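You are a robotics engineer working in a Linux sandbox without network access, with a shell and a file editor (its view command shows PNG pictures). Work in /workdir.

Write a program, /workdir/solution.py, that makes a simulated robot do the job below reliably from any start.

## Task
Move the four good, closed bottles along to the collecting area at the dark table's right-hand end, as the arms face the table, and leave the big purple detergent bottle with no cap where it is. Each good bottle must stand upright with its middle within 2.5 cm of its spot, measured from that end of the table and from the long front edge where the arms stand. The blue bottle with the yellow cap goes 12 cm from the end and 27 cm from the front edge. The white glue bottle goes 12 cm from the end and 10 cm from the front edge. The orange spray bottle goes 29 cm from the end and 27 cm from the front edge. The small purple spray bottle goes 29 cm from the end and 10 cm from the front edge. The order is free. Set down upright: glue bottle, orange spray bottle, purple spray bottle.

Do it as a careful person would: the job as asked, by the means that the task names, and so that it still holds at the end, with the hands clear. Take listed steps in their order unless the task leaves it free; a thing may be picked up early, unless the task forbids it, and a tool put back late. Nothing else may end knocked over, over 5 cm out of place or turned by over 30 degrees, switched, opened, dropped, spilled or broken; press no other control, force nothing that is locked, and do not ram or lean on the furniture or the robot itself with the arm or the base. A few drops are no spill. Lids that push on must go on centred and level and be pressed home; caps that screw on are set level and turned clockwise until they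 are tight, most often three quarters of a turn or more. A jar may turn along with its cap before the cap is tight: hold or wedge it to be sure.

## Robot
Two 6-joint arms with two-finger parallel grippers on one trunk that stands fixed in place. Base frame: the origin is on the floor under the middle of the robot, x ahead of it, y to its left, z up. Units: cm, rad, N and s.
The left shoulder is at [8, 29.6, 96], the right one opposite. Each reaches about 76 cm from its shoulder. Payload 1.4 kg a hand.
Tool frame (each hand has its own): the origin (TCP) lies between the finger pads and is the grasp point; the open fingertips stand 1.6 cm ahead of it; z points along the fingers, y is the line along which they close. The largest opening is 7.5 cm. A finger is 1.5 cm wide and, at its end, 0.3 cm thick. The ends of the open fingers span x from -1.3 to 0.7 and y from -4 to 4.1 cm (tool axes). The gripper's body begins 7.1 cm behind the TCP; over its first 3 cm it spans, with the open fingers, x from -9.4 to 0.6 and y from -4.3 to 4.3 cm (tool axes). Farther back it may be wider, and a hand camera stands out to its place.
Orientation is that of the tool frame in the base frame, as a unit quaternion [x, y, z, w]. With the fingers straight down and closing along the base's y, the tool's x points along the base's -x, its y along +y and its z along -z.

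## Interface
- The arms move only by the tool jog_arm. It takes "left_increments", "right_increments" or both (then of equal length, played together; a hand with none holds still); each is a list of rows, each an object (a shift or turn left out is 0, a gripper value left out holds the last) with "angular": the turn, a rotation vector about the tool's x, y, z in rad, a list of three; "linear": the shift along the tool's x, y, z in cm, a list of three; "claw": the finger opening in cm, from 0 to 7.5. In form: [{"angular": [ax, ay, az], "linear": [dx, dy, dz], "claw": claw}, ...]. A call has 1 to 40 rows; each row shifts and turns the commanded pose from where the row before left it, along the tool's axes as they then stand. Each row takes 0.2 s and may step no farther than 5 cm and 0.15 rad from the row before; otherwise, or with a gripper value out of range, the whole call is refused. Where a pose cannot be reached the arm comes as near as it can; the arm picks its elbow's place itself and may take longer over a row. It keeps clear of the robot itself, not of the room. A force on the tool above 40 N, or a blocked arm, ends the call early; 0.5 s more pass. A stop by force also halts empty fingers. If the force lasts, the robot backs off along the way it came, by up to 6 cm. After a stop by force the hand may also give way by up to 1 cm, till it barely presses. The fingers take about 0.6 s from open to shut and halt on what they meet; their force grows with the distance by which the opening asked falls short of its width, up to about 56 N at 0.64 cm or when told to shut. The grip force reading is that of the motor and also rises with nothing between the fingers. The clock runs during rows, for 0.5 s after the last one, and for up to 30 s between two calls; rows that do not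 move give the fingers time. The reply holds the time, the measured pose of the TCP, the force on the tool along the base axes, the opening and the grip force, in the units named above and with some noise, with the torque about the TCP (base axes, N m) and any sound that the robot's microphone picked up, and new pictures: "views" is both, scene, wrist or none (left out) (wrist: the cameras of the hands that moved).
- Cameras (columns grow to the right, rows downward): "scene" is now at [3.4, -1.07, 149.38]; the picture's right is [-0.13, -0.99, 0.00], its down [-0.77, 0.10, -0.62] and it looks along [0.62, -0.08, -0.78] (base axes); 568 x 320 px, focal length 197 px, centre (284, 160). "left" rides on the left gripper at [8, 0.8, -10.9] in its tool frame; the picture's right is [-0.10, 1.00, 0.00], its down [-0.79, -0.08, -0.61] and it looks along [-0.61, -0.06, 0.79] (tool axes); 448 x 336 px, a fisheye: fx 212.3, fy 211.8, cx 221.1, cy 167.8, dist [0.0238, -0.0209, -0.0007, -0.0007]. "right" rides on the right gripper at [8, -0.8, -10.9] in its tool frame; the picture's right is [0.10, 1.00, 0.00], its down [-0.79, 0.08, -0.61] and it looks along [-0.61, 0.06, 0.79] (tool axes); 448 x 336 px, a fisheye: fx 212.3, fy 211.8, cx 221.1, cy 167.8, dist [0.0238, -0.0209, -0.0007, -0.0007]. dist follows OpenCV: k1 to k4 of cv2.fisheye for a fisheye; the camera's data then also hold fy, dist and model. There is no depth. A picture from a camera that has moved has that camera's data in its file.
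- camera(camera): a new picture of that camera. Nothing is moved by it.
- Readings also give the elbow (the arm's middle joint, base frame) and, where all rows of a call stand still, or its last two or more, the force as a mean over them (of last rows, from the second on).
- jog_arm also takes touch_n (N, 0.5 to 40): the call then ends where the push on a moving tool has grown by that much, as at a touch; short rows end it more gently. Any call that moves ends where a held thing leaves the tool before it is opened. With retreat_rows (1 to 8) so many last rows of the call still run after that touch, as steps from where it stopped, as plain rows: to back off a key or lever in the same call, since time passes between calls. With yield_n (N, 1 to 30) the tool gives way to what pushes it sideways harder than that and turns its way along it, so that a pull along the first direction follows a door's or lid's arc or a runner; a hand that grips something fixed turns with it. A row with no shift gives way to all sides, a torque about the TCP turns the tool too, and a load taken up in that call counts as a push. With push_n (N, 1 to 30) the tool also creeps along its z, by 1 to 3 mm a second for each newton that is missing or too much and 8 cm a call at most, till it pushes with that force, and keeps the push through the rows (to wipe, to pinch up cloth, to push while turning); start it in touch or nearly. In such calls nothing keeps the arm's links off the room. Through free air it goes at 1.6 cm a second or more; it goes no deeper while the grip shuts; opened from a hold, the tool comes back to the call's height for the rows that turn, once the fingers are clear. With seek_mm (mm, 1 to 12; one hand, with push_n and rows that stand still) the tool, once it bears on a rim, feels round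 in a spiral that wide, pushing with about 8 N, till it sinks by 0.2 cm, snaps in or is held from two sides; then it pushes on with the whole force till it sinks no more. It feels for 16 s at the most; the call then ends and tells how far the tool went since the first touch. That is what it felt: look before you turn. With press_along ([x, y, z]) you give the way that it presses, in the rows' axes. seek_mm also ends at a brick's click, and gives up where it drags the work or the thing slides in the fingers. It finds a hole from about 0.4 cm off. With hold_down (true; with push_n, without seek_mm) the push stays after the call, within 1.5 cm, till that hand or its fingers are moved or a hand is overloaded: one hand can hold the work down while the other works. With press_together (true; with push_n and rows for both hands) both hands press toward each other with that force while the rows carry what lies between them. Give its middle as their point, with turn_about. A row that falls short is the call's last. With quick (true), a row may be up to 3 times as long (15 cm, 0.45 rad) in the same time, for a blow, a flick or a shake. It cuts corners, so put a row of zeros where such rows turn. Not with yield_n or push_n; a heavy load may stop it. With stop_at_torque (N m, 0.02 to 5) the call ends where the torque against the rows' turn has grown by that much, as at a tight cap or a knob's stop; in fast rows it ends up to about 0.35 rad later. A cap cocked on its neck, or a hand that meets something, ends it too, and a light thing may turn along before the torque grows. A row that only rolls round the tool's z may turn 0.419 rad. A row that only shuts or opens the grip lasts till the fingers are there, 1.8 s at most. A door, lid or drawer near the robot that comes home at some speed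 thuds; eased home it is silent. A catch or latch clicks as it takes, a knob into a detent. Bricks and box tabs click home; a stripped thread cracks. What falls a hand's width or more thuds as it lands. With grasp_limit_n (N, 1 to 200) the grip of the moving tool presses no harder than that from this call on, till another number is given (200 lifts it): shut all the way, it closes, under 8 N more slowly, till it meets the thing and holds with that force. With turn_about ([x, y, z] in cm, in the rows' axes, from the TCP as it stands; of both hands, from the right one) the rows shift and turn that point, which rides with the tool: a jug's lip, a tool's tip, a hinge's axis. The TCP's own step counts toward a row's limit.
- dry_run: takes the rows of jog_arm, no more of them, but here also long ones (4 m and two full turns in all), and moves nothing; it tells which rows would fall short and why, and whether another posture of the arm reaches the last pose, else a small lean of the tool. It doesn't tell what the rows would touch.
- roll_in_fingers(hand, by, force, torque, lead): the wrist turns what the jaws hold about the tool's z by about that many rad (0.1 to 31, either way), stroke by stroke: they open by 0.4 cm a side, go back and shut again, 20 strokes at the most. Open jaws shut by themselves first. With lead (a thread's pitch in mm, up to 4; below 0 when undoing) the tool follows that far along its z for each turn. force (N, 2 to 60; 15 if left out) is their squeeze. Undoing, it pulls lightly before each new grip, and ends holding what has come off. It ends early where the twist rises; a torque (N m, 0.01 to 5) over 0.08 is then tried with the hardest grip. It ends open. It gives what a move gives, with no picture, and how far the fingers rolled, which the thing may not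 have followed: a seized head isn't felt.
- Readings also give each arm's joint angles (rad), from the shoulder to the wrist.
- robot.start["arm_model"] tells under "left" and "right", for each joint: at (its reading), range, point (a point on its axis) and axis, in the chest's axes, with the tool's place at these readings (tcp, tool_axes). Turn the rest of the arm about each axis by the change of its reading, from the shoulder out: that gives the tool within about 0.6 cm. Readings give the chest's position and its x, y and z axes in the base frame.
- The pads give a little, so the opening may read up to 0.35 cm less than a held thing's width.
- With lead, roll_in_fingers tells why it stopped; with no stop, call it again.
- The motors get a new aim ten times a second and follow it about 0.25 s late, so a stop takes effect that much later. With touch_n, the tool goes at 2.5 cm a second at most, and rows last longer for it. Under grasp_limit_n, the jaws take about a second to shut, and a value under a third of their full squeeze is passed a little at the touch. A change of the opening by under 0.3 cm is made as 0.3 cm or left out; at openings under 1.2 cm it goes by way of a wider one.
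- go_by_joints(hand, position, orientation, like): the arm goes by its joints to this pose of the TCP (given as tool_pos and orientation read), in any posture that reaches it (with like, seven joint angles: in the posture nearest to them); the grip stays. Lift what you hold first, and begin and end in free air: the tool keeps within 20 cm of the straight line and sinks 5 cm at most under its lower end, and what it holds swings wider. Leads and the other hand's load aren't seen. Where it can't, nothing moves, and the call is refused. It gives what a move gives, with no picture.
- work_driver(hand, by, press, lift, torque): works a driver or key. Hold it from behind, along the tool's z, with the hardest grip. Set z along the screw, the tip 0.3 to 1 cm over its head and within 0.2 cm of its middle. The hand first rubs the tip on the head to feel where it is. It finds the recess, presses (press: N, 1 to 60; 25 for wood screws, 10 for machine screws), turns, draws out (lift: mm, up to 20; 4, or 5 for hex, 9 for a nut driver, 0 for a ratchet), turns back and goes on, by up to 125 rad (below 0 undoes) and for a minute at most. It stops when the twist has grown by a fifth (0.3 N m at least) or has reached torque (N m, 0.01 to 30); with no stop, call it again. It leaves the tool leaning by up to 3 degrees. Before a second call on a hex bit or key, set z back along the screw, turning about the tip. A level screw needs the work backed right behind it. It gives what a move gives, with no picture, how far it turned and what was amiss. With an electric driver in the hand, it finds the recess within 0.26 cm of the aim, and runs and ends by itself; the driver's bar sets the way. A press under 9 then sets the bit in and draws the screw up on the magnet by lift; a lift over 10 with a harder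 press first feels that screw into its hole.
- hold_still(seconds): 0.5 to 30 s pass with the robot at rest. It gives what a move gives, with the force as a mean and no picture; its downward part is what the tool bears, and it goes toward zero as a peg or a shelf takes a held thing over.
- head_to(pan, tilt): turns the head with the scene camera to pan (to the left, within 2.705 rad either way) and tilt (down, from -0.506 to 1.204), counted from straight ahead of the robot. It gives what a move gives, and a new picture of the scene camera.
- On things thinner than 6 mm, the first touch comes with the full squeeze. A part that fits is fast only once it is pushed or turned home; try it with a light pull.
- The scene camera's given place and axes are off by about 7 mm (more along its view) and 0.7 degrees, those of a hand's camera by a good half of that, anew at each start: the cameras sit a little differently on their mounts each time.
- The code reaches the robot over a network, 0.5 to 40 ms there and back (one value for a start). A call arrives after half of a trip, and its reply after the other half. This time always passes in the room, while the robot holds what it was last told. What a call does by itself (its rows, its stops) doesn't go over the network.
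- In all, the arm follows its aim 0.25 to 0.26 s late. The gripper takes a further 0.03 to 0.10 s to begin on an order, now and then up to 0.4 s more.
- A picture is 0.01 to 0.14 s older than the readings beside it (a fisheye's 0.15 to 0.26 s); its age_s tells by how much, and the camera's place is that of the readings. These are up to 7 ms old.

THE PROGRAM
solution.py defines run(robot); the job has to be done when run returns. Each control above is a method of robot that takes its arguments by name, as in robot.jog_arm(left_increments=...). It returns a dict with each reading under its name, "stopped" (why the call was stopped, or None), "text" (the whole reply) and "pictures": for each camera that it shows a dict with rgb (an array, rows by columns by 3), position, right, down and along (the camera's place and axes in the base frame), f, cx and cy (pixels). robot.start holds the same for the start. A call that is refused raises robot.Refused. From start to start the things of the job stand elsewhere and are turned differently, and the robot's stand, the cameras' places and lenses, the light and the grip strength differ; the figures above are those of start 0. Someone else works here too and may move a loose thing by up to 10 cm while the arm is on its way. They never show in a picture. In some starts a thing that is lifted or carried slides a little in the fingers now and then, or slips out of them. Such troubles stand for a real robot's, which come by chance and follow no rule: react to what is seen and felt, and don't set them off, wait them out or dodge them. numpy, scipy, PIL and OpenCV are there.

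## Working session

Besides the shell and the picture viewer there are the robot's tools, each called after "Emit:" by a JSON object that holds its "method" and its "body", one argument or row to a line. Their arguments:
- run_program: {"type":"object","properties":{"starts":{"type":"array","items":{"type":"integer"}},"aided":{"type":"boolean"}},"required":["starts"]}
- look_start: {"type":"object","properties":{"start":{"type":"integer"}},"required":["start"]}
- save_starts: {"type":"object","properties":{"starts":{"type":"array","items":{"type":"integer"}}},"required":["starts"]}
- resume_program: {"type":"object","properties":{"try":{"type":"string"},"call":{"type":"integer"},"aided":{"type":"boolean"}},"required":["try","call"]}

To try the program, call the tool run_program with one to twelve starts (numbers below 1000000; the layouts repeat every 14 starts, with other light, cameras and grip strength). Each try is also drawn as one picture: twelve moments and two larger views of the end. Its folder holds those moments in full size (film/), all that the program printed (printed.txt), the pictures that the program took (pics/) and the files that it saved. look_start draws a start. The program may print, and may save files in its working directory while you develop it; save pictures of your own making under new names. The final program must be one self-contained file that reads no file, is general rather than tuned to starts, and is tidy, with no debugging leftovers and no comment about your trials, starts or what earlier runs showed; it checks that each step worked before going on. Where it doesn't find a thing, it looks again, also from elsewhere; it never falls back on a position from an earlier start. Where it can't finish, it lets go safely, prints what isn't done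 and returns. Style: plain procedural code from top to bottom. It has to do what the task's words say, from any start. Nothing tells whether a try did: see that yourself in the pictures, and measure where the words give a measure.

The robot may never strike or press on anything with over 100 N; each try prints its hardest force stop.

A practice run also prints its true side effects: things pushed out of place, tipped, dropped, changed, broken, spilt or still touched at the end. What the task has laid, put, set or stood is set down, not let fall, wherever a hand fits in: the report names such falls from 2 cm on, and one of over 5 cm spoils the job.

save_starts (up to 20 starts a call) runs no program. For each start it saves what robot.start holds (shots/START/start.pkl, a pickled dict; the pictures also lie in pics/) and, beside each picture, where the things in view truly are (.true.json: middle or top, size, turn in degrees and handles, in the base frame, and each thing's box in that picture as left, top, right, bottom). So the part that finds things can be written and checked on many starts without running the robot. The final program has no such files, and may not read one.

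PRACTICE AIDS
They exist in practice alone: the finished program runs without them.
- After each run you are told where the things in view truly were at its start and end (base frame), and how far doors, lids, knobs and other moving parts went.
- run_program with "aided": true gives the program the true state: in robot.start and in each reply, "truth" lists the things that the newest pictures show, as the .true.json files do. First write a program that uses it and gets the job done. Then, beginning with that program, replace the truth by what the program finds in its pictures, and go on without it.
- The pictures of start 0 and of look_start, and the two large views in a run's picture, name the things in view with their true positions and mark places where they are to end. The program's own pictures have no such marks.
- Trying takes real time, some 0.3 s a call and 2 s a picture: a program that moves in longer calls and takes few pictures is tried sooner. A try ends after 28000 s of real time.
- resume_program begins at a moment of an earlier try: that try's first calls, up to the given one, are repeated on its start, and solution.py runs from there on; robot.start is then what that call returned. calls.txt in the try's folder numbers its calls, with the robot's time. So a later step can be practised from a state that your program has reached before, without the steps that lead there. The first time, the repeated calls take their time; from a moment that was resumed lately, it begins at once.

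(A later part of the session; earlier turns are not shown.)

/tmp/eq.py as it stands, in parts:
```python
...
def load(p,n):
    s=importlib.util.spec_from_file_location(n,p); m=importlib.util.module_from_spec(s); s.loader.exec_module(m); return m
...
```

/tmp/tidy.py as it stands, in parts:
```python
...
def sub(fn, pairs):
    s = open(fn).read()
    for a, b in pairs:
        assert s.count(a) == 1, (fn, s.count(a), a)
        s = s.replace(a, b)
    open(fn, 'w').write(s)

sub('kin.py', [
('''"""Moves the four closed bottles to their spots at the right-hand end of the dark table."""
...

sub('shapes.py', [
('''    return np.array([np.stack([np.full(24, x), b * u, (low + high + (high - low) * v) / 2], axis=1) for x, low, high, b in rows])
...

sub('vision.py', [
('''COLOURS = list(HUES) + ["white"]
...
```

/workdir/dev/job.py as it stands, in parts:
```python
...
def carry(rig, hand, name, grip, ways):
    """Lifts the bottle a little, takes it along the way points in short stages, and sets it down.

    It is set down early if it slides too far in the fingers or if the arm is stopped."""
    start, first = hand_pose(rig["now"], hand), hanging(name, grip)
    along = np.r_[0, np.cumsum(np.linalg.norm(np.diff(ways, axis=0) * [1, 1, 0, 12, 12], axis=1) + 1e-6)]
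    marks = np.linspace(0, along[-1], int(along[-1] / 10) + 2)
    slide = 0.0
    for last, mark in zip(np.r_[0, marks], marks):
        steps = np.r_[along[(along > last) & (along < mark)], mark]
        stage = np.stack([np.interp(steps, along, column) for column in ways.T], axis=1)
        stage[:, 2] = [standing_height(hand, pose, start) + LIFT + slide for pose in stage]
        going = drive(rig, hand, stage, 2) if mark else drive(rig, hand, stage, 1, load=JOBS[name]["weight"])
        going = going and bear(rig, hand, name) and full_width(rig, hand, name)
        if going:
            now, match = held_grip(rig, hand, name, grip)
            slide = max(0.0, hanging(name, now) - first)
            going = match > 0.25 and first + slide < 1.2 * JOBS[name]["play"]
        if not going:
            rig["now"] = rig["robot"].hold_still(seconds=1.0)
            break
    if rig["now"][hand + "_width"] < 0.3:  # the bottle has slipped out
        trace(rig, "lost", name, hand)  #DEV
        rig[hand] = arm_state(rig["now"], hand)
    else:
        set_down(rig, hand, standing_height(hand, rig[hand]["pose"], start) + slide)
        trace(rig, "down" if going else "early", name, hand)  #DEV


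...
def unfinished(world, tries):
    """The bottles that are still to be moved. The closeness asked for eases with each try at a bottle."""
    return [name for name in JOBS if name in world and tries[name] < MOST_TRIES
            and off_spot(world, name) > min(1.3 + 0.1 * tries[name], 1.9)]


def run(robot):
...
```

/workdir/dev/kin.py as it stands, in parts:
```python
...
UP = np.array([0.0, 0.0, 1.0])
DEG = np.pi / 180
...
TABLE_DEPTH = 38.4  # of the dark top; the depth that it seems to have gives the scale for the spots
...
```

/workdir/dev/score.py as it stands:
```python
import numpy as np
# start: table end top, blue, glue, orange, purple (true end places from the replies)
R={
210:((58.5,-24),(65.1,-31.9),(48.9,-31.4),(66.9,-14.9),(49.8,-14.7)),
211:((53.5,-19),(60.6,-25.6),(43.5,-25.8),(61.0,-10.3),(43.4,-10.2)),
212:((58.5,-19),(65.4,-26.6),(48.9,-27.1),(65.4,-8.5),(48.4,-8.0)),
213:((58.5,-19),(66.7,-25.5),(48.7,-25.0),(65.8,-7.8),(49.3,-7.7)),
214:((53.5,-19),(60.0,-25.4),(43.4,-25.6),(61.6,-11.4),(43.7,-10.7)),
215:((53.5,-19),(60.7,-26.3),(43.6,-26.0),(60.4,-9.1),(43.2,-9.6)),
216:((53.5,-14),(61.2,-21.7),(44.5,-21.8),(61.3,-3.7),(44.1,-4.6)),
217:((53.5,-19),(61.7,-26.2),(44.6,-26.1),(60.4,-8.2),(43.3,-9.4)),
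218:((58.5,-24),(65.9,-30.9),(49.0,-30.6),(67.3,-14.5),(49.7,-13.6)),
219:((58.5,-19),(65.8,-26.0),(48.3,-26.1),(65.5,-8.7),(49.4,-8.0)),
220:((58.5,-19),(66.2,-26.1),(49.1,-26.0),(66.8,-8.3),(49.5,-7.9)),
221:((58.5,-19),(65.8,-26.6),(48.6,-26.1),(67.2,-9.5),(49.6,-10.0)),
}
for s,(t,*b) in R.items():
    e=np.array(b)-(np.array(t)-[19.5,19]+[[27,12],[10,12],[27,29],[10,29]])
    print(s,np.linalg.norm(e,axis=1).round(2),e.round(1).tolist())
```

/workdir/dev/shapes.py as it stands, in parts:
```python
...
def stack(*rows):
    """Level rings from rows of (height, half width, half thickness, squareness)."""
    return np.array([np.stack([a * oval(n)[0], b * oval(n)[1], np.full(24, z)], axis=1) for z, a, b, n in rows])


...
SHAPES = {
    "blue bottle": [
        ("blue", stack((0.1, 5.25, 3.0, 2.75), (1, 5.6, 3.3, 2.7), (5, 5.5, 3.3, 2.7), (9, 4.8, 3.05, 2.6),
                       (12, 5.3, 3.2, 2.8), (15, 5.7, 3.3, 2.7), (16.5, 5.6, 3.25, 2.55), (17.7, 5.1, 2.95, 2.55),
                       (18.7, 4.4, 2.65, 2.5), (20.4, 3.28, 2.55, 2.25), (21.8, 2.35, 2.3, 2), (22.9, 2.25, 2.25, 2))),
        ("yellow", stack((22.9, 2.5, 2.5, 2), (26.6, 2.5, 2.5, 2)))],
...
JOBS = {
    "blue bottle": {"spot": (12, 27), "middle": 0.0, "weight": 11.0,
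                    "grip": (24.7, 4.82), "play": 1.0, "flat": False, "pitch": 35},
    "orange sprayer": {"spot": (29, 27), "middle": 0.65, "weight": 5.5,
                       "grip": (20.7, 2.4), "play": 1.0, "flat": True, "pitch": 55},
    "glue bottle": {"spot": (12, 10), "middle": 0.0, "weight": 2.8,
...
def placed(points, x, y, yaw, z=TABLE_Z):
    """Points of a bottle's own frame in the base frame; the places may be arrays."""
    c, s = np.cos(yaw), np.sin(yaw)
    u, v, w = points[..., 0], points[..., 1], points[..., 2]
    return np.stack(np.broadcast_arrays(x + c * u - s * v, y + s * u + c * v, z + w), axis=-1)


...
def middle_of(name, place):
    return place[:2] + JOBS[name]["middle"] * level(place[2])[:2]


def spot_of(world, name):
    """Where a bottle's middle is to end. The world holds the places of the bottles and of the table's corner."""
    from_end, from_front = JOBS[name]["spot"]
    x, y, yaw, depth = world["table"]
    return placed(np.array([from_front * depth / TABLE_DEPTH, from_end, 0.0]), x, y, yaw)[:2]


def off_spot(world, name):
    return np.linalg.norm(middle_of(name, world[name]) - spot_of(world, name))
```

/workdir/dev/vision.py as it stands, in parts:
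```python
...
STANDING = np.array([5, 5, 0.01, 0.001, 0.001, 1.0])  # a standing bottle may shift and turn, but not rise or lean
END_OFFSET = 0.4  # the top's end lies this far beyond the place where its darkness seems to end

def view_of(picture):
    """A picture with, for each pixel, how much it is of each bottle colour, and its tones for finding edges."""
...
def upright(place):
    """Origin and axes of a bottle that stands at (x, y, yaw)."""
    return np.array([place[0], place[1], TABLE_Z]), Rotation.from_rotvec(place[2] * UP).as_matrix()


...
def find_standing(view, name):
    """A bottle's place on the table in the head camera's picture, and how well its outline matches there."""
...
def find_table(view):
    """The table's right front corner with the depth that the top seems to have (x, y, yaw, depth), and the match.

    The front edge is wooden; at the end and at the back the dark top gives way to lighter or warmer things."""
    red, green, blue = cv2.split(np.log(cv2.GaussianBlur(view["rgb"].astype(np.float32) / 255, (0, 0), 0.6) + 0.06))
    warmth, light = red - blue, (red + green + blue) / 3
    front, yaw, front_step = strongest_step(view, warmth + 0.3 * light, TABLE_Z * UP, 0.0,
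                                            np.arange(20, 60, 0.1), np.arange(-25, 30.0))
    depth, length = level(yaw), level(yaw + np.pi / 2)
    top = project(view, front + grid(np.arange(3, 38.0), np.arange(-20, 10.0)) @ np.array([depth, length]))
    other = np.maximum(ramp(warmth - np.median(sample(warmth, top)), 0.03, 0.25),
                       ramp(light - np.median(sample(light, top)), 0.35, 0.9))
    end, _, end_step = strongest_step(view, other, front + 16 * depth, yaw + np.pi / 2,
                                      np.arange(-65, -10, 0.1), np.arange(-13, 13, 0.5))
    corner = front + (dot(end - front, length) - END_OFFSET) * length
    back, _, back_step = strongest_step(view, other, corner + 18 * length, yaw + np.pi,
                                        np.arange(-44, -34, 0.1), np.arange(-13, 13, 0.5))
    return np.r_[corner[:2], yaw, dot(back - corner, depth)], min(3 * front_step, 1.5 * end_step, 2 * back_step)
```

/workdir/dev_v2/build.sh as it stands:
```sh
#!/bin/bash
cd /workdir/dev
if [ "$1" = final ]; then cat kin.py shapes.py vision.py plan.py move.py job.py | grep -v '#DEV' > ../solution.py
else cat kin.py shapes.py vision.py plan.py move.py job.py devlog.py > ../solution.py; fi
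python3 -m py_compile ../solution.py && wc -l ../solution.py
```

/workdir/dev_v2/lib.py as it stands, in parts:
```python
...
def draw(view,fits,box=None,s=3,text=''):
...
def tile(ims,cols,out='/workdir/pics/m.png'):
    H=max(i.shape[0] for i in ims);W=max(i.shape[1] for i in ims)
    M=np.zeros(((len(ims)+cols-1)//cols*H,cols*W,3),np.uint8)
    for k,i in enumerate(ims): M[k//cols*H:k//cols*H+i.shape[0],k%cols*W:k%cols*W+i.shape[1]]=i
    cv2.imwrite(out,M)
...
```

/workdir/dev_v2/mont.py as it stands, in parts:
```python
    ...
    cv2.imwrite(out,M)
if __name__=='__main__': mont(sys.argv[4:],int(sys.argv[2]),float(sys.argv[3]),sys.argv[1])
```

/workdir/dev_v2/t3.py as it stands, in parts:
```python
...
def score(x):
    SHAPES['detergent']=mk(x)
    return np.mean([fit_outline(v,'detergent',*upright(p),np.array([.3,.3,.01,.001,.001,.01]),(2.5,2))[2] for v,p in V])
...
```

```bash
cd /workdir && ls runs/013_start214/pics/*scene.png | xargs -n1 basename | tr '\n' ' '; cat > dev/unaided.py <<'EOF'
exec(open('/workdir/dev/lib.py').read())
from PIL import Image
def pic(f):
    d=json.load(open(f[:-4]+'.json')); d={k:(np.array(v) if isinstance(v,list) else v) for k,v in d.items()}
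    d['rgb']=np.array(Image.open(f).convert('RGB')); return d
def scenes(run): return sorted(glob.glob(f'/workdir/runs/{run}/pics/*scene.png'))
EOF
cat > /tmp/u1.py <<'EOF'
exec(open('/workdir/dev/unaided.py').read())
exec(open('/workdir/dev/score.py').read().split('for s,')[0])
for s in map(int,sys.argv[1:]):
    fs=scenes(f'013_start{s}'); t,*b=R[s]; c=np.array(t)-[19.5,19]
    tab,m=find_table(view_of(pic(fs[2]))); v=view_of(pic(fs[-1])); tl,ml=find_table(v)
    print(s,'table first',tab-np.r_[c,0,38.4],f'yaw {tab[2]/DEG:.1f} m{m:.2f}','last',tl-np.r_[c,0,38.4],f'yaw {tl[2]/DEG:.1f}')
    W={'table':tab}
    for n,tr in zip(['blue bottle','glue bottle','orange sprayer','purple sprayer'],b):
        W[n],m=find_standing(v,n); goal=c+JOBS[n]['spot'][::-1]
        print('   ',n[:2],f'm{m:.2f} seen-true',middle_of(n,W[n])-tr,'spot-goal',spot_of(W,n)-goal,'seen off',middle_of(n,W[n])-spot_of(W,n),'true off',tr-goal)
EOF
for s in 210 211 212 213 214 215 216 217 218 219 220 221; do python3 /tmp/u1.py $s > /tmp/u1_$s.txt & done; wait; echo; cat /tmp/u1_2*.txt
```

```text
000_scene.png 005_scene.png 006_scene.png 009_scene.png 025_scene.png 038_scene.png 039_scene.png 042_scene.png 057_scene.png 087_scene.png 088_scene.png 090_scene.png 103_scene.png 118_scene.png 119_scene.png 122_scene.png 136_scene.png 161_scene.png 162_scene.png 163_scene.png 164_scene.png 165_scene.png 167_scene.png 179_scene.png 187_scene.png 188_scene.png 190_scene.png 203_scene.png 216_scene.png 217_scene.png 219_scene.png 233_scene.png 260_scene.png 261_scene.png 263_scene.png 278_scene.png 308_scene.png 309_scene.png 311_scene.png 325_scene.png 339_scene.png 340_scene.png 
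210 table first [ 0.44 -1.11 -0.01  0.4 ] yaw -0.6 m0.88 last [ 0.59 -1.16 -0.01  0.33] yaw -0.4
    bl m0.77 seen-true [ 0.69 -1.12] spot-goal [ 0.84 -1.4 ] seen off [-1.05 -0.63] true off [-0.9 -0.9]
    gl m0.84 seen-true [ 0.73 -1.02] spot-goal [ 0.67 -1.22] seen off [-0.04 -0.21] true off [-0.1 -0.4]
    or m0.77 seen-true [ 0.56 -0.91] spot-goal [ 1.02 -1.4 ] seen off [ 0.44 -0.42] true off [ 0.9 -0.9]
    pu m0.63 seen-true [ 0.78 -0.88] spot-goal [ 0.85 -1.22] seen off [ 0.74 -0.36] true off [ 0.8 -0.7]
211 table first [-0.8 -1.7  0.  -0.2] yaw 0.0 m1.12 last [-0.8  -1.7   0.   -0.26] yaw 0.0
    bl m0.78 seen-true [-0.66 -1.39] spot-goal [-0.94 -1.7 ] seen off [-0.12  0.71] true off [-0.4  0.4]
    gl m0.80 seen-true [-0.57 -1.52] spot-goal [-0.85 -1.7 ] seen off [-0.22  0.38] true off [-0.5  0.2]
    or m0.74 seen-true [-0.94 -1.06] spot-goal [-0.94 -1.7 ] seen off [ 0.   -0.66] true off [ 0.  -1.3]
    pu m0.73 seen-true [-0.8  -1.12] spot-goal [-0.85 -1.7 ] seen off [-0.55 -0.62] true off [-0.6 -1.2]
212 table first [ 0.58  0.54 -0.01 -0.1 ] yaw -0.8 m0.71 last [ 0.58  0.54 -0.01  0.23] yaw -0.8
    bl m0.83 seen-true [0.66 0.3 ] spot-goal [0.67 0.17] seen off [-0.62 -0.47] true off [-0.6 -0.6]
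    gl m0.83 seen-true [1.02 0.31] spot-goal [0.72 0.4 ] seen off [ 0.2  -1.19] true off [-0.1 -1.1]
    or m0.67 seen-true [0.79 0.36] spot-goal [0.91 0.17] seen off [-0.72  0.69] true off [-0.6  0.5]
    pu m0.64 seen-true [0.89 0.49] spot-goal [0.96 0.4 ] seen off [-0.67  1.09] true off [-0.6  1. ]
213 table first [-0.79  0.4  -0.01 -0.9 ] yaw -0.6 m0.93 last [-0.79  0.4  -0.01 -1.5 ] yaw -0.6
    bl m0.71 seen-true [-1.46  0.12] spot-goal [-1.3   0.12] seen off [0.54 0.5 ] true off [0.7 0.5]
    gl m0.81 seen-true [-0.77  0.08] spot-goal [-0.9   0.29] seen off [-0.17  0.79] true off [-0.3  1. ]
    or m0.71 seen-true [-1.38 -0.15] spot-goal [-1.12  0.12] seen off [-0.46  0.93] true off [-0.2  1.2]
    pu m0.72 seen-true [-1.11  0.04] spot-goal [-0.72  0.29] seen off [-0.09  1.04] true off [0.3 1.3]
214 table first [ 0.96 -2.02 -0.    1.3 ] yaw -0.2 m1.10 last [ 0.96 -2.02 -0.    1.17] yaw -0.2
    bl m0.69 seen-true [ 2.86 -2.08] spot-goal [ 1.92 -2.12] seen off [-0.06  0.64] true off [-1.   0.6]
    gl m0.77 seen-true [ 1.78 -1.91] spot-goal [ 1.34 -2.06] seen off [-0.16  0.54] true off [-0.6  0.4]
    or m0.68 seen-true [ 1.98 -0.86] spot-goal [ 1.97 -2.12] seen off [ 0.6  -1.14] true off [ 0.6 -2.4]
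    pu m0.51 seen-true [ 1.42 -0.88] spot-goal [ 1.4  -2.06] seen off [-0.28 -0.52] true off [-0.3 -1.7]
215 table first [ 0.47 -0.02 -0.    0.2 ] yaw -0.2 m1.02 last [ 0.47 -0.02 -0.   -0.01] yaw -0.2
    bl m0.75 seen-true [ 0.64 -0.11] spot-goal [ 0.65 -0.12] seen off [-0.31 -0.29] true off [-0.3 -0.3]
    gl m0.88 seen-true [ 0.74 -0.27] spot-goal [ 0.56 -0.06] seen off [-0.23 -0.21] true off [-0.4  0. ]
    or m0.69 seen-true [0.85 0.01] spot-goal [ 0.71 -0.12] seen off [-0.46  0.03] true off [-0.6 -0.1]
    pu m0.75 seen-true [0.47 0.  ] spot-goal [ 0.62 -0.06] seen off [-0.95 -0.54] true off [-0.8 -0.6]
216 table first [0.7 0.7 0.  0.5] yaw 0.0 m1.17 last [0.7  0.6  0.   0.47] yaw 0.0
    bl m0.75 seen-true [1.27 0.53] spot-goal [1.05 0.7 ] seen off [ 0.41 -0.87] true off [ 0.2 -0.7]
    gl m0.74 seen-true [1.17 0.46] spot-goal [0.83 0.7 ] seen off [ 0.84 -1.04] true off [ 0.5 -0.8]
    or m0.65 seen-true [1.42 0.82] spot-goal [1.05 0.7 ] seen off [0.67 0.41] true off [0.3 0.3]
    pu m0.77 seen-true [0.88 0.77] spot-goal [0.83 0.7 ] seen off [ 0.15 -0.53] true off [ 0.1 -0.6]
217 table first [-1.03 -0.67  0.01 -1.  ] yaw 0.4 m1.08 last [-1.03 -0.67  0.01 -0.93] yaw 0.4
    bl m0.72 seen-true [-1.7  -0.19] spot-goal [-1.82 -0.49] seen off [0.82 0.1 ] true off [ 0.7 -0.2]
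    gl m0.89 seen-true [-1.07 -0.61] spot-goal [-1.37 -0.6 ] seen off [ 0.91 -0.1 ] true off [ 0.6 -0.1]
    or m0.71 seen-true [-1.79 -0.37] spot-goal [-1.94 -0.49] seen off [-0.45  0.92] true off [-0.6  0.8]
    pu m0.69 seen-true [-1.31 -0.47] spot-goal [-1.49 -0.6 ] seen off [-0.52 -0.26] true off [-0.7 -0.4]
218 table first [1.8  0.79 0.01 0.3 ] yaw 0.4 m0.73 last [1.94 0.74 0.01 3.12] yaw 0.6
    bl m0.81 seen-true [1.82 1.17] spot-goal [1.92 0.98] seen off [-0.21  0.29] true off [-0.1  0.1]
    gl m0.85 seen-true [1.88 0.9 ] spot-goal [1.79 0.86] seen off [0.1  0.44] true off [0.  0.4]
    or m0.77 seen-true [1.44 1.43] spot-goal [1.8  0.98] seen off [ 0.94 -0.05] true off [ 1.3 -0.5]
    pu m0.70 seen-true [1.49 1.28] spot-goal [1.67 0.86] seen off [0.52 0.82] true off [0.7 0.4]
219 table first [-0.29  0.49 -0.01 -0.7 ] yaw -0.6 m0.85 last [-0.29  0.49 -0.01  4.46] yaw -0.6
    bl m0.77 seen-true [-0.58  0.28] spot-goal [-0.66  0.21] seen off [-0.12  0.07] true off [-0.2  0. ]
    gl m0.90 seen-true [-0.19  0.32] spot-goal [-0.35  0.39] seen off [-0.54 -0.17] true off [-0.7 -0.1]
    or m0.69 seen-true [-0.69  0.23] spot-goal [-0.48  0.21] seen off [-0.71  0.32] true off [-0.5  0.3]
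    pu m0.70 seen-true [-0.21  0.26] spot-goal [-0.17  0.39] seen off [0.36 0.87] true off [0.4 1. ]
220 table first [-1.12  0.77 -0.01 -1.4 ] yaw -0.8 m0.79 last [-0.99  0.6  -0.01  3.98] yaw -0.6
    bl m0.65 seen-true [-2.2   0.36] spot-goal [-1.94  0.4 ] seen off [-0.07 -0.14] true off [ 0.2 -0.1]
    gl m0.88 seen-true [-1.23  0.21] spot-goal [-1.31  0.63] seen off [ 0.18 -0.42] true off [0.1 0. ]
    or m0.75 seen-true [-2.25 -0.17] spot-goal [-1.7  0.4] seen off [0.25 0.13] true off [0.8 0.7]
    pu m0.71 seen-true [-1.42 -0.15] spot-goal [-1.08  0.63] seen off [0.15 0.32] true off [0.5 1.1]
221 table first [ 0.04 -1.06  0.   -0.1 ] yaw 0.2 m0.80 last [ 0.04 -1.06  0.    4.46] yaw 0.2
    bl m0.83 seen-true [ 0.05 -0.6 ] spot-goal [-0.08 -0.97] seen off [-0.07 -0.23] true off [-0.2 -0.6]
    gl m0.80 seen-true [ 0.27 -0.88] spot-goal [-0.03 -1.03] seen off [-0.1   0.05] true off [-0.4 -0.1]
    or m0.79 seen-true [-0.42 -0.3 ] spot-goal [-0.14 -0.97] seen off [0.91 0.16] true off [ 1.2 -0.5]
    pu m0.65 seen-true [ 0.04 -0.62] spot-goal [-0.09 -1.03] seen off [ 0.74 -0.59] true off [ 0.6 -1. ]
```

```bash
cd /workdir && nproc && cat > /tmp/u2.py <<'EOF'
exec(open('/workdir/dev/unaided.py').read())
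exec(open('/workdir/dev/score.py').read().split('for s,')[0])
import os
from multiprocessing import Pool
N=['blue bottle','glue bottle','orange sprayer','purple sprayer']
def one(run):
    try:
        if run.startswith('013'):
            t,*b=R[int(run[9:])]; c=np.array(t)-[19.5,19]; fs=scenes(run); first,last=pic(fs[2]),pic(fs[-1]); tr=dict(zip(N,np.array(b)))
        else:
            L=pickle.load(open(f'/workdir/runs/{run}/log.pkl','rb')); S=[e for e in L if e['tag']=='seen' and e.get('pic') is not None]
            first,last,T=S[0]['pic'],S[-1]['pic'],S[-1]['T']; c=T['corner']; tr={n:np.array(T[n]['centre'][:2]) for n in N}
            if any(T[n]['tilt']>3 for n in N): return None
        if np.abs(np.array(first['along'])-last['along']).max()>.02: return None
        tab,m=find_table(view_of(first)); v=view_of(last); out={}
        for n in N:
            p,mm=find_standing(v,n)
            if mm>.45 and np.linalg.norm(tr[n]-c-JOBS[n]['spot'][::-1])<5: out[n]=(middle_of(n,p),tr[n]-c,mm)
        return run,tab,c,out,first,last
    except Exception as ex: return None
runs=sorted(os.path.basename(r) for r in glob.glob('/workdir/runs/0*') if int(os.path.basename(r)[:3])>=5)
with Pool(4) as P: D=[d for d in P.map(one,runs) if d and d[3]]
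pickle.dump(D,open('/tmp/D.pkl','wb')); print(len(runs),len(D),[d[0] for d in D])
EOF
python3 /tmp/u2.py; cat > /tmp/u3.py <<'EOF'
exec(open('/workdir/dev/lib.py').read())
D=list({d[0].split('start')[1]:d for d in pickle.load(open('/tmp/D.pkl','rb'))}.values()); print(len(D),'depth err sd',np.std([d[1][3]-38.4 for d in D]),np.mean([d[1][3]-38.4 for d in D]))
for n in JOBS:
    rows=[]
    for run,tab,c,out,*_ in D:
        if n in out:
            rel=(out[n][0]-tab[:2])@Rotation.from_rotvec(tab[2]*UP).as_matrix()[:2,:2]
            rows.append([*(rel-out[n][1]),tab[3]/38.4-1,tab[2],*out[n][1]])
    r=np.array(rows)
    for k,ax in enumerate('xy'):
        X=np.stack([np.ones(len(r)),r[:,2]*r[:,4+k]],1); b=np.linalg.lstsq(X,r[:,k],rcond=None)[0]; res=r[:,k]-X@b
        now=r[:,k]-(X[:,1] if k==0 else 0)
        print(n[:2],ax,len(r),f'now mean {now.mean():.2f} sd {now.std():.2f} max {np.abs(now).max():.2f} | bias {b[0]:.2f} share {b[1]:.2f} sd {res.std():.2f} max {np.abs(res).max():.2f}')
EOF
python3 /tmp/u3.py
```

```text
2
57 44 ['008_start1', '008_start33', '009_start42', '009_start44', '009_start46', '009_start48', '009_start50', '009_start55', '010_start56', '010_start58', '010_start60', '010_start62', '010_start64', '010_start65', '010_start67', '010_start69', '011_start101', '011_start104', '011_start108', '011_start111', '011_start112', '011_start114', '011_start71', '011_start73', '011_start75', '011_start77', '011_start80', '011_start82', '012_start115', '012_start117', '012_start120', '012_start122', '013_start210', '013_start211', '013_start212', '013_start213', '013_start214', '013_start215', '013_start216', '013_start217', '013_start218', '013_start219', '013_start220', '013_start221']
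44 depth err sd 0.5962065966604861 -0.28523545569587583
bl x 44 now mean 0.10 sd 0.27 max 0.98 | bias 0.18 share 1.36 sd 0.22 max 0.49
bl y 44 now mean 0.12 sd 0.16 max 0.39 | bias 0.14 share 0.19 sd 0.15 max 0.34
or x 43 now mean -0.12 sd 0.26 max 0.72 | bias -0.10 share 1.12 sd 0.25 max 0.53
or y 43 now mean 0.23 sd 0.42 max 1.26 | bias 0.40 share 0.72 sd 0.26 max 0.61
gl x 44 now mean 0.29 sd 0.16 max 0.62 | bias 0.31 share 1.22 sd 0.16 max 0.33
gl y 44 now mean -0.09 sd 0.19 max 0.47 | bias -0.04 share 0.55 sd 0.16 max 0.37
pu x 44 now mean -0.01 sd 0.18 max 0.39 | bias 0.00 share 1.16 sd 0.17 max 0.38
pu y 44 now mean 0.13 sd 0.41 max 1.17 | bias 0.29 share 0.75 sd 0.23 max 0.59
```

```bash
cd /workdir && cat > dev/story.py <<'EOF'
# What happened in each try of an unaided run, from calls.txt and the head camera's pictures.
exec(open('/workdir/dev/unaided.py').read())
import os
from multiprocessing import Pool
def story(run):
    calls=[l.split()[-1] for l in open(f'/workdir/runs/{run}/calls.txt') if l.strip()]
    files=sorted(glob.glob(f'/workdir/runs/{run}/pics/*.png')); files=[f for f in files if not os.path.basename(f).startswith('000')]
    shots=[i for i,c in enumerate(calls) if c in('camera','head_to')]; assert len(shots)==len(files),(len(shots),len(files))
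    F=dict(zip(shots,files)); starts=[i for i,c in enumerate(calls) if c=='head_to' and calls[i-1]=='jog_arm']
    W=None; out=[]; prev=None
    for i in starts:
        v=view_of(pic(F[i+1])); N=dict(W or {'table':find_table(v)[0]}); weak=''
        for n in SHAPES:
            p,m=find_standing(v,n)
            if m>.45 or n not in N: N[n]=p
            if m<=.45: weak+=f' ({n[:2]} m{m:.2f})'
        if W:
            seg=calls[prev:i]; wrist=[k for k in range(prev,i) if k in F and 'scene' not in F[k]]
            s=('L' if wrist and 'left' in F[wrist[0]] else 'R' if wrist else '-')+str(len(wrist))
            for n in SHAPES:
                d=np.linalg.norm(middle_of(n,N[n])-middle_of(n,W[n])) if n in JOBS else np.linalg.norm(N[n][:2]-W[n][:2])
                if d>(.5 if n in JOBS else 1.5): s+=f" {n[:2]} {d:.0f}cm"+(f" off{off_spot(N,n):.1f}" if n in JOBS else '')
            if 'hold_still' in seg: s+=' SLIPPED' if len(seg)-seg.index('hold_still')-1<=5 else ' EARLY'
            out.append(s+weak)
        W=N; prev=i
    return run[4:]+': '+' | '.join(out)
if __name__=='__main__':
    with Pool(2) as P:
        for s in P.imap(story,sorted(os.path.basename(r) for a in sys.argv[1:] for r in glob.glob(f'/workdir/runs/{a}*'))): print(s,flush=True)
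EOF
OMP_NUM_THREADS=1 python3 dev/story.py 013
```

```text
start210: R12 bl 48cm off1.2 | R12 gl 51cm off0.2 | L12 pu 48cm off2.3 | L7 pu 3cm off0.8 | L10 or 34cm off25.2 | R10 or 26cm off0.6
start211: R12 bl 52cm off1.5 | R7 bl 2cm off0.8 | L12 or 47cm off2.2 | L7 or 3cm off0.7 | R12 gl 57cm off2.1 | R7 gl 3cm off0.4 | L12 pu 49cm off2.4 | L7 pu 3cm off0.8
start212: R10 bl 38cm off0.8 | R11 gl 47cm off1.2 | L12 or 42cm off1.0 | L11 pu 41cm off1.3
start213: R11 bl 39cm off0.7 (de m0.44) | L12 or 48cm off1.0 (de m0.42) | R11 gl 39cm off0.8 (de m0.45) | L12 pu 49cm off1.0
start214: R6 bl 3cm off49.1 SLIPPED | R12 bl 49cm off1.5 | R7 bl 2cm off0.8 | R11 gl 45cm off2.2 (de m0.44) | R5 SLIPPED | R7 gl 2cm off0.6 | L12 pu 53cm off1.9 | L12 or 51cm off1.2 | L7 pu 1cm off0.6
start215: R10 bl 32cm off0.4 | R9 or 23cm off0.7 | R10 gl 32cm off0.3 | R6 pu 1cm off27.6 SLIPPED | R10 pu 28cm off1.1
start216: R9 bl 28cm off0.8 | R9 or 24cm off0.5 | R10 gl 30cm off1.3 | -0 | R9 pu 24cm off0.6
start217: R12 bl 51cm off0.8 | L13 or 50cm off1.0 | R12 gl 53cm off1.1 | L12 pu 49cm off1.5 | L7 pu 2cm off0.6
start218: R11 bl 46cm off0.4 | R11 gl 46cm off0.5 | L12 pu 52cm off0.9 | L12 or 52cm off1.5 | L9 or 1cm off0.9
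start219: R10 bl 30cm off0.1 | R11 gl 47cm off0.6 | L12 pu 46cm off3.4 | L11 or 42cm off2.2 | L7 or 2cm off0.6 | L7 pu 4cm off0.9
start220: R10 bl 35cm off1.8 | R7 bl 2cm off0.2 | R11 gl 46cm off1.8 | R7 gl 2cm off0.5 | L11 pu 38cm off2.2 | L11 or 41cm off1.8 | L7 or 2cm off0.3 | L7 pu 2cm off0.4
start221: R5 bl 1cm off48.7 SLIPPED | R6 bl 2cm off46.7 SLIPPED | R6 bl 3cm off44.1 SLIPPED | R11 bl 44cm off0.3 | R5 gl 1cm off37.3 SLIPPED | R10 gl 39cm off1.9 | R7 gl 2cm off0.0 | L12 pu 45cm off3.0 | L7 pu 3cm off0.9 | L11 or 39cm off11.9 EARLY | L8 or 12cm off0.9
```

```bash
cd /workdir && sed -n '108,126p' runs/013_start216/calls.txt | tr '\n' ';'; echo; cat > /tmp/u4.py <<'EOF'
exec(open('/workdir/dev/unaided.py').read())
import os
run='013_start216'; fs=scenes(run); ims=[]
for f in fs[-11:-3]:
    v=view_of(pic(f)); fits={n:find_standing(v,n) for n in SHAPES}
    print(os.path.basename(f),' '.join(f"{n[:2]}{p[:2].round(1)} m{m:.2f}" for n,(p,m) in fits.items()))
    ims.append(draw(v,[(n,*upright(p)) for n,(p,m) in fits.items() if m>.35],(100,60,500,270),1.5,os.path.basename(f)))
tile(ims[2:],2)
EOF
python3 /tmp/u4.py
```

```text
108 195.3 s jog_arm;109 196.3 s head_to;110 196.3 s camera;111 207.3 s jog_arm;112 207.4 s camera;113 210.5 s jog_arm;114 218.9 s jog_arm;115 219.9 s head_to;116 219.9 s camera;117 231.1 s jog_arm;118 231.8 s jog_arm;119 231.9 s camera;120 234.6 s jog_arm;121 235.6 s jog_arm;122 235.6 s camera;123 237.3 s jog_arm;124 237.3 s camera;125 238.8 s jog_arm;126 239.7 s jog_arm;
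095_scene.png bl[ 62.6 -21.3] m0.41 gl[43.9  8.4] m0.67 or[62.3 -3.2] m0.66 pu[43.2 19.3] m0.70 de[55.  37.9] m0.66
108_scene.png bl[ 62.5 -21.2] m0.65 gl[43.5  8.4] m0.46 or[62.4 -3.1] m0.44 pu[43.1 19.2] m0.74 de[54.9 37.9] m0.61
132_scene.png bl[ 62.5 -21.2] m0.75 gl[ 45.7 -21.3] m0.76 or[61.8 -3.4] m0.80 pu[43.2 19.3] m0.75 de[55.  37.9] m0.68
133_scene.png bl[ 62.5 -21.2] m0.74 gl[ 45.7 -21.3] m0.76 or[61.8 -3.4] m0.81 pu[43.2 19.3] m0.76 de[55.  37.9] m0.65
136_scene.png bl[0. 0.] m0.00 gl[ 45.6 -21.3] m0.76 or[63.6 -2. ] m0.46 pu[43.2 19.3] m0.74 de[54.9 37.9] m0.65
140_scene.png bl[ 62.5 -21.2] m0.74 gl[ 45.7 -21.3] m0.75 or[61.9 -3.3] m0.78 pu[43.2 19.3] m0.75 de[55.  37.9] m0.64
141_scene.png bl[ 62.4 -21.1] m0.76 gl[ 45.6 -21.3] m0.75 or[61.9 -3.3] m0.77 pu[43.3 19.3] m0.71 de[54.9 37.9] m0.64
145_scene.png bl[ 62.5 -21.3] m0.48 gl[50.1 31.7] m0.29 or[43.2 18.9] m0.38 pu[43.2 19.3] m0.75 de[54.9 37.9] m0.66
```

View /workdir/pics/m.png

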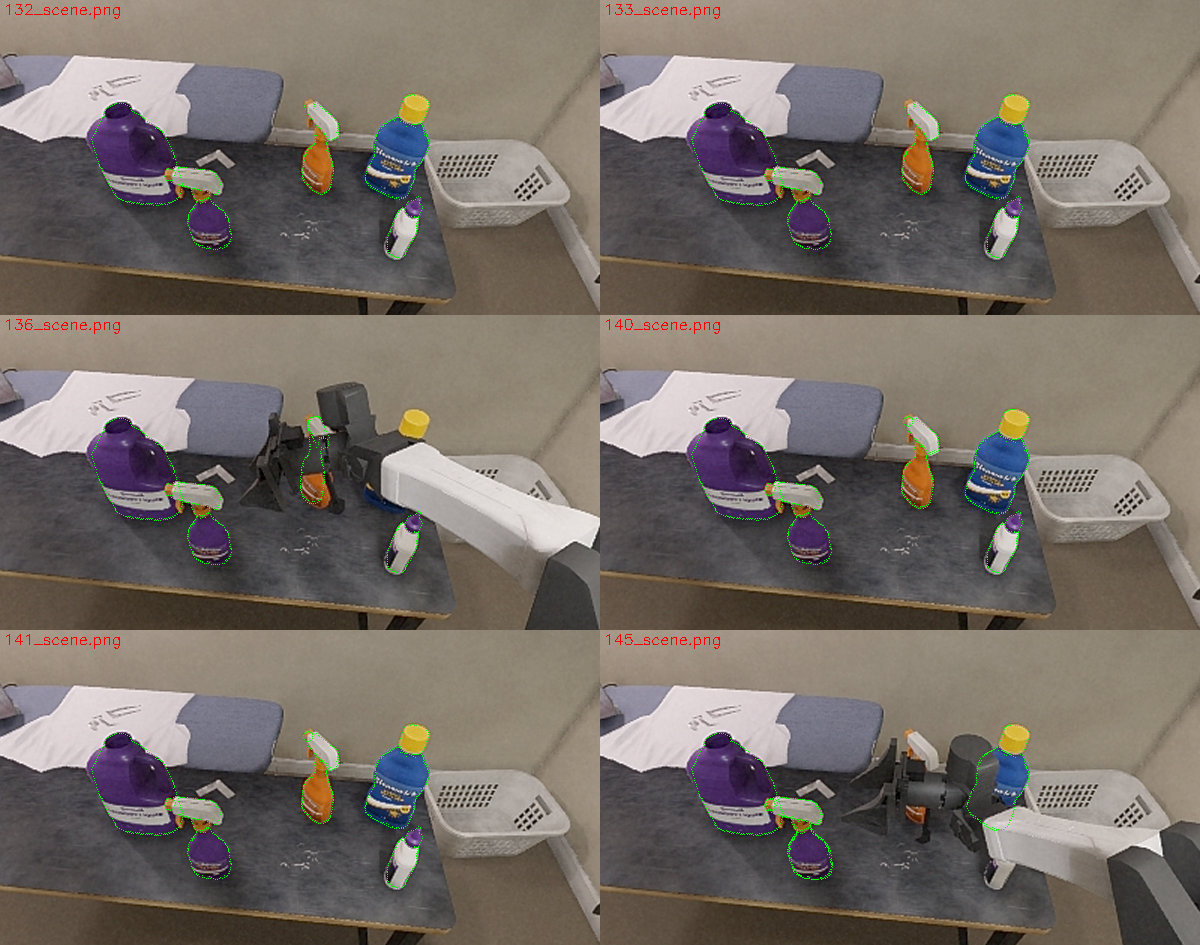

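```bash
cd /workdir/dev && cat > /tmp/ed.py <<'EOF'
exec(open('/tmp/tidy.py').read().split("sub('kin.py'")[0])
sub('shapes.py',[('''    """Where a bottle's middle is to end. The world holds the places of the bottles and of the table's corner."""
''','''    """Where a bottle's middle is to end. The world holds the places of the bottles and of the table's corner.

    A head camera that sits a little off stretches what it sees, the table's depth somewhat more than its length."""
'''),
('''    return placed(np.array([from_front * depth / TABLE_DEPTH, from_end, 0.0]), x, y, yaw)[:2]
''','''    stretch = depth / TABLE_DEPTH - 1
    return placed(np.array([from_front * (1 + stretch), from_end * (1 + 0.75 * stretch), 0.0]), x, y, yaw)[:2]
''')])
sub('vision.py',[('END_OFFSET = 0.4 ','END_OFFSET = 0.2 '),
('''np.arange(-44, -34, 0.1), np.arange(-13, 13, 0.5))''','''np.arange(-3, 3, 0.1) - TABLE_DEPTH, np.arange(-13, 13, 0.5))''')])
sub('job.py',[('min(1.3 + 0.1 * tries[name], 1.9)','min(1.3 + 0.1 * tries[name], 1.7)')])
EOF
python3 /tmp/ed.py && ./build.sh final && awk 'length>120{print FNR": "length}' ../solution.py; cat > /tmp/u5.py <<'EOF'
exec(open('/workdir/dev/lib.py').read())
D=pickle.load(open('/tmp/D.pkl','rb')); E={n:[] for n in JOBS}; dd=[]
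for run,tab,c,out,first,last in D:
    t,m=find_table(view_of(first)); dd.append([t[3]-tab[3],m])
    for n in out: E[n].append(out[n][0]-spot_of({'table':t},n)-(out[n][1]-JOBS[n]['spot'][::-1]))
dd=np.array(dd); print('depth change max',np.abs(dd[:,0]).max(),'least match',dd[:,1].min())
for n,e in E.items(): e=np.array(e); print(n,'mean',e.mean(0),'sd',e.std(0),'worst',np.linalg.norm(e,axis=1).max().round(2))
EOF
python3 /tmp/u5.py
```

```text
926 ../solution.py
depth change max 0.10069208726164902 least match 0.6545943021774292
blue bottle mean [ 0.1  -0.01] sd [0.27 0.18] worst 1.05
orange sprayer mean [-0.12  0.2 ] sd [0.26 0.26] worst 0.76
glue bottle mean [ 0.29 -0.22] sd [0.16 0.16] worst 0.72
purple sprayer mean [-0.01  0.09] sd [0.17 0.23] worst 0.56
```

```bash
cd /workdir/dev && cat > /tmp/ed.py <<'EOF'
exec(open('/tmp/tidy.py').read().split("sub('kin.py'")[0])
sub('shapes.py',[('''    A head camera that sits a little off stretches what it sees, the table's depth somewhat more than its length."""
''','''    A head camera that sits a little off stretches what it sees, more along the table's depth than along its length."""
'''),
('''from_front * (1 + stretch), ''','''from_front * (1 + 1.2 * stretch), ''')])
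EOF
python3 /tmp/ed.py && ./build.sh final && awk 'length>120{print FNR": "length}' ../solution.py; python3 /tmp/u5.py; grep -c "trace\|DEV\|truth\|open(" ../solution.py; md5sum ../solution.py
```

```text
926 ../solution.py
depth change max 0.10069208726164902 least match 0.6545943021774292
blue bottle mean [ 0.14 -0.01] sd [0.23 0.18] worst 0.89
orange sprayer mean [-0.08  0.2 ] sd [0.26 0.26] worst 0.76
glue bottle mean [ 0.3  -0.22] sd [0.16 0.16] worst 0.72
purple sprayer mean [0.01 0.09] sd [0.17 0.23] worst 0.57
0
6f0729fb4f8396d5d1123f8ccd18307b  ../solution.py
```

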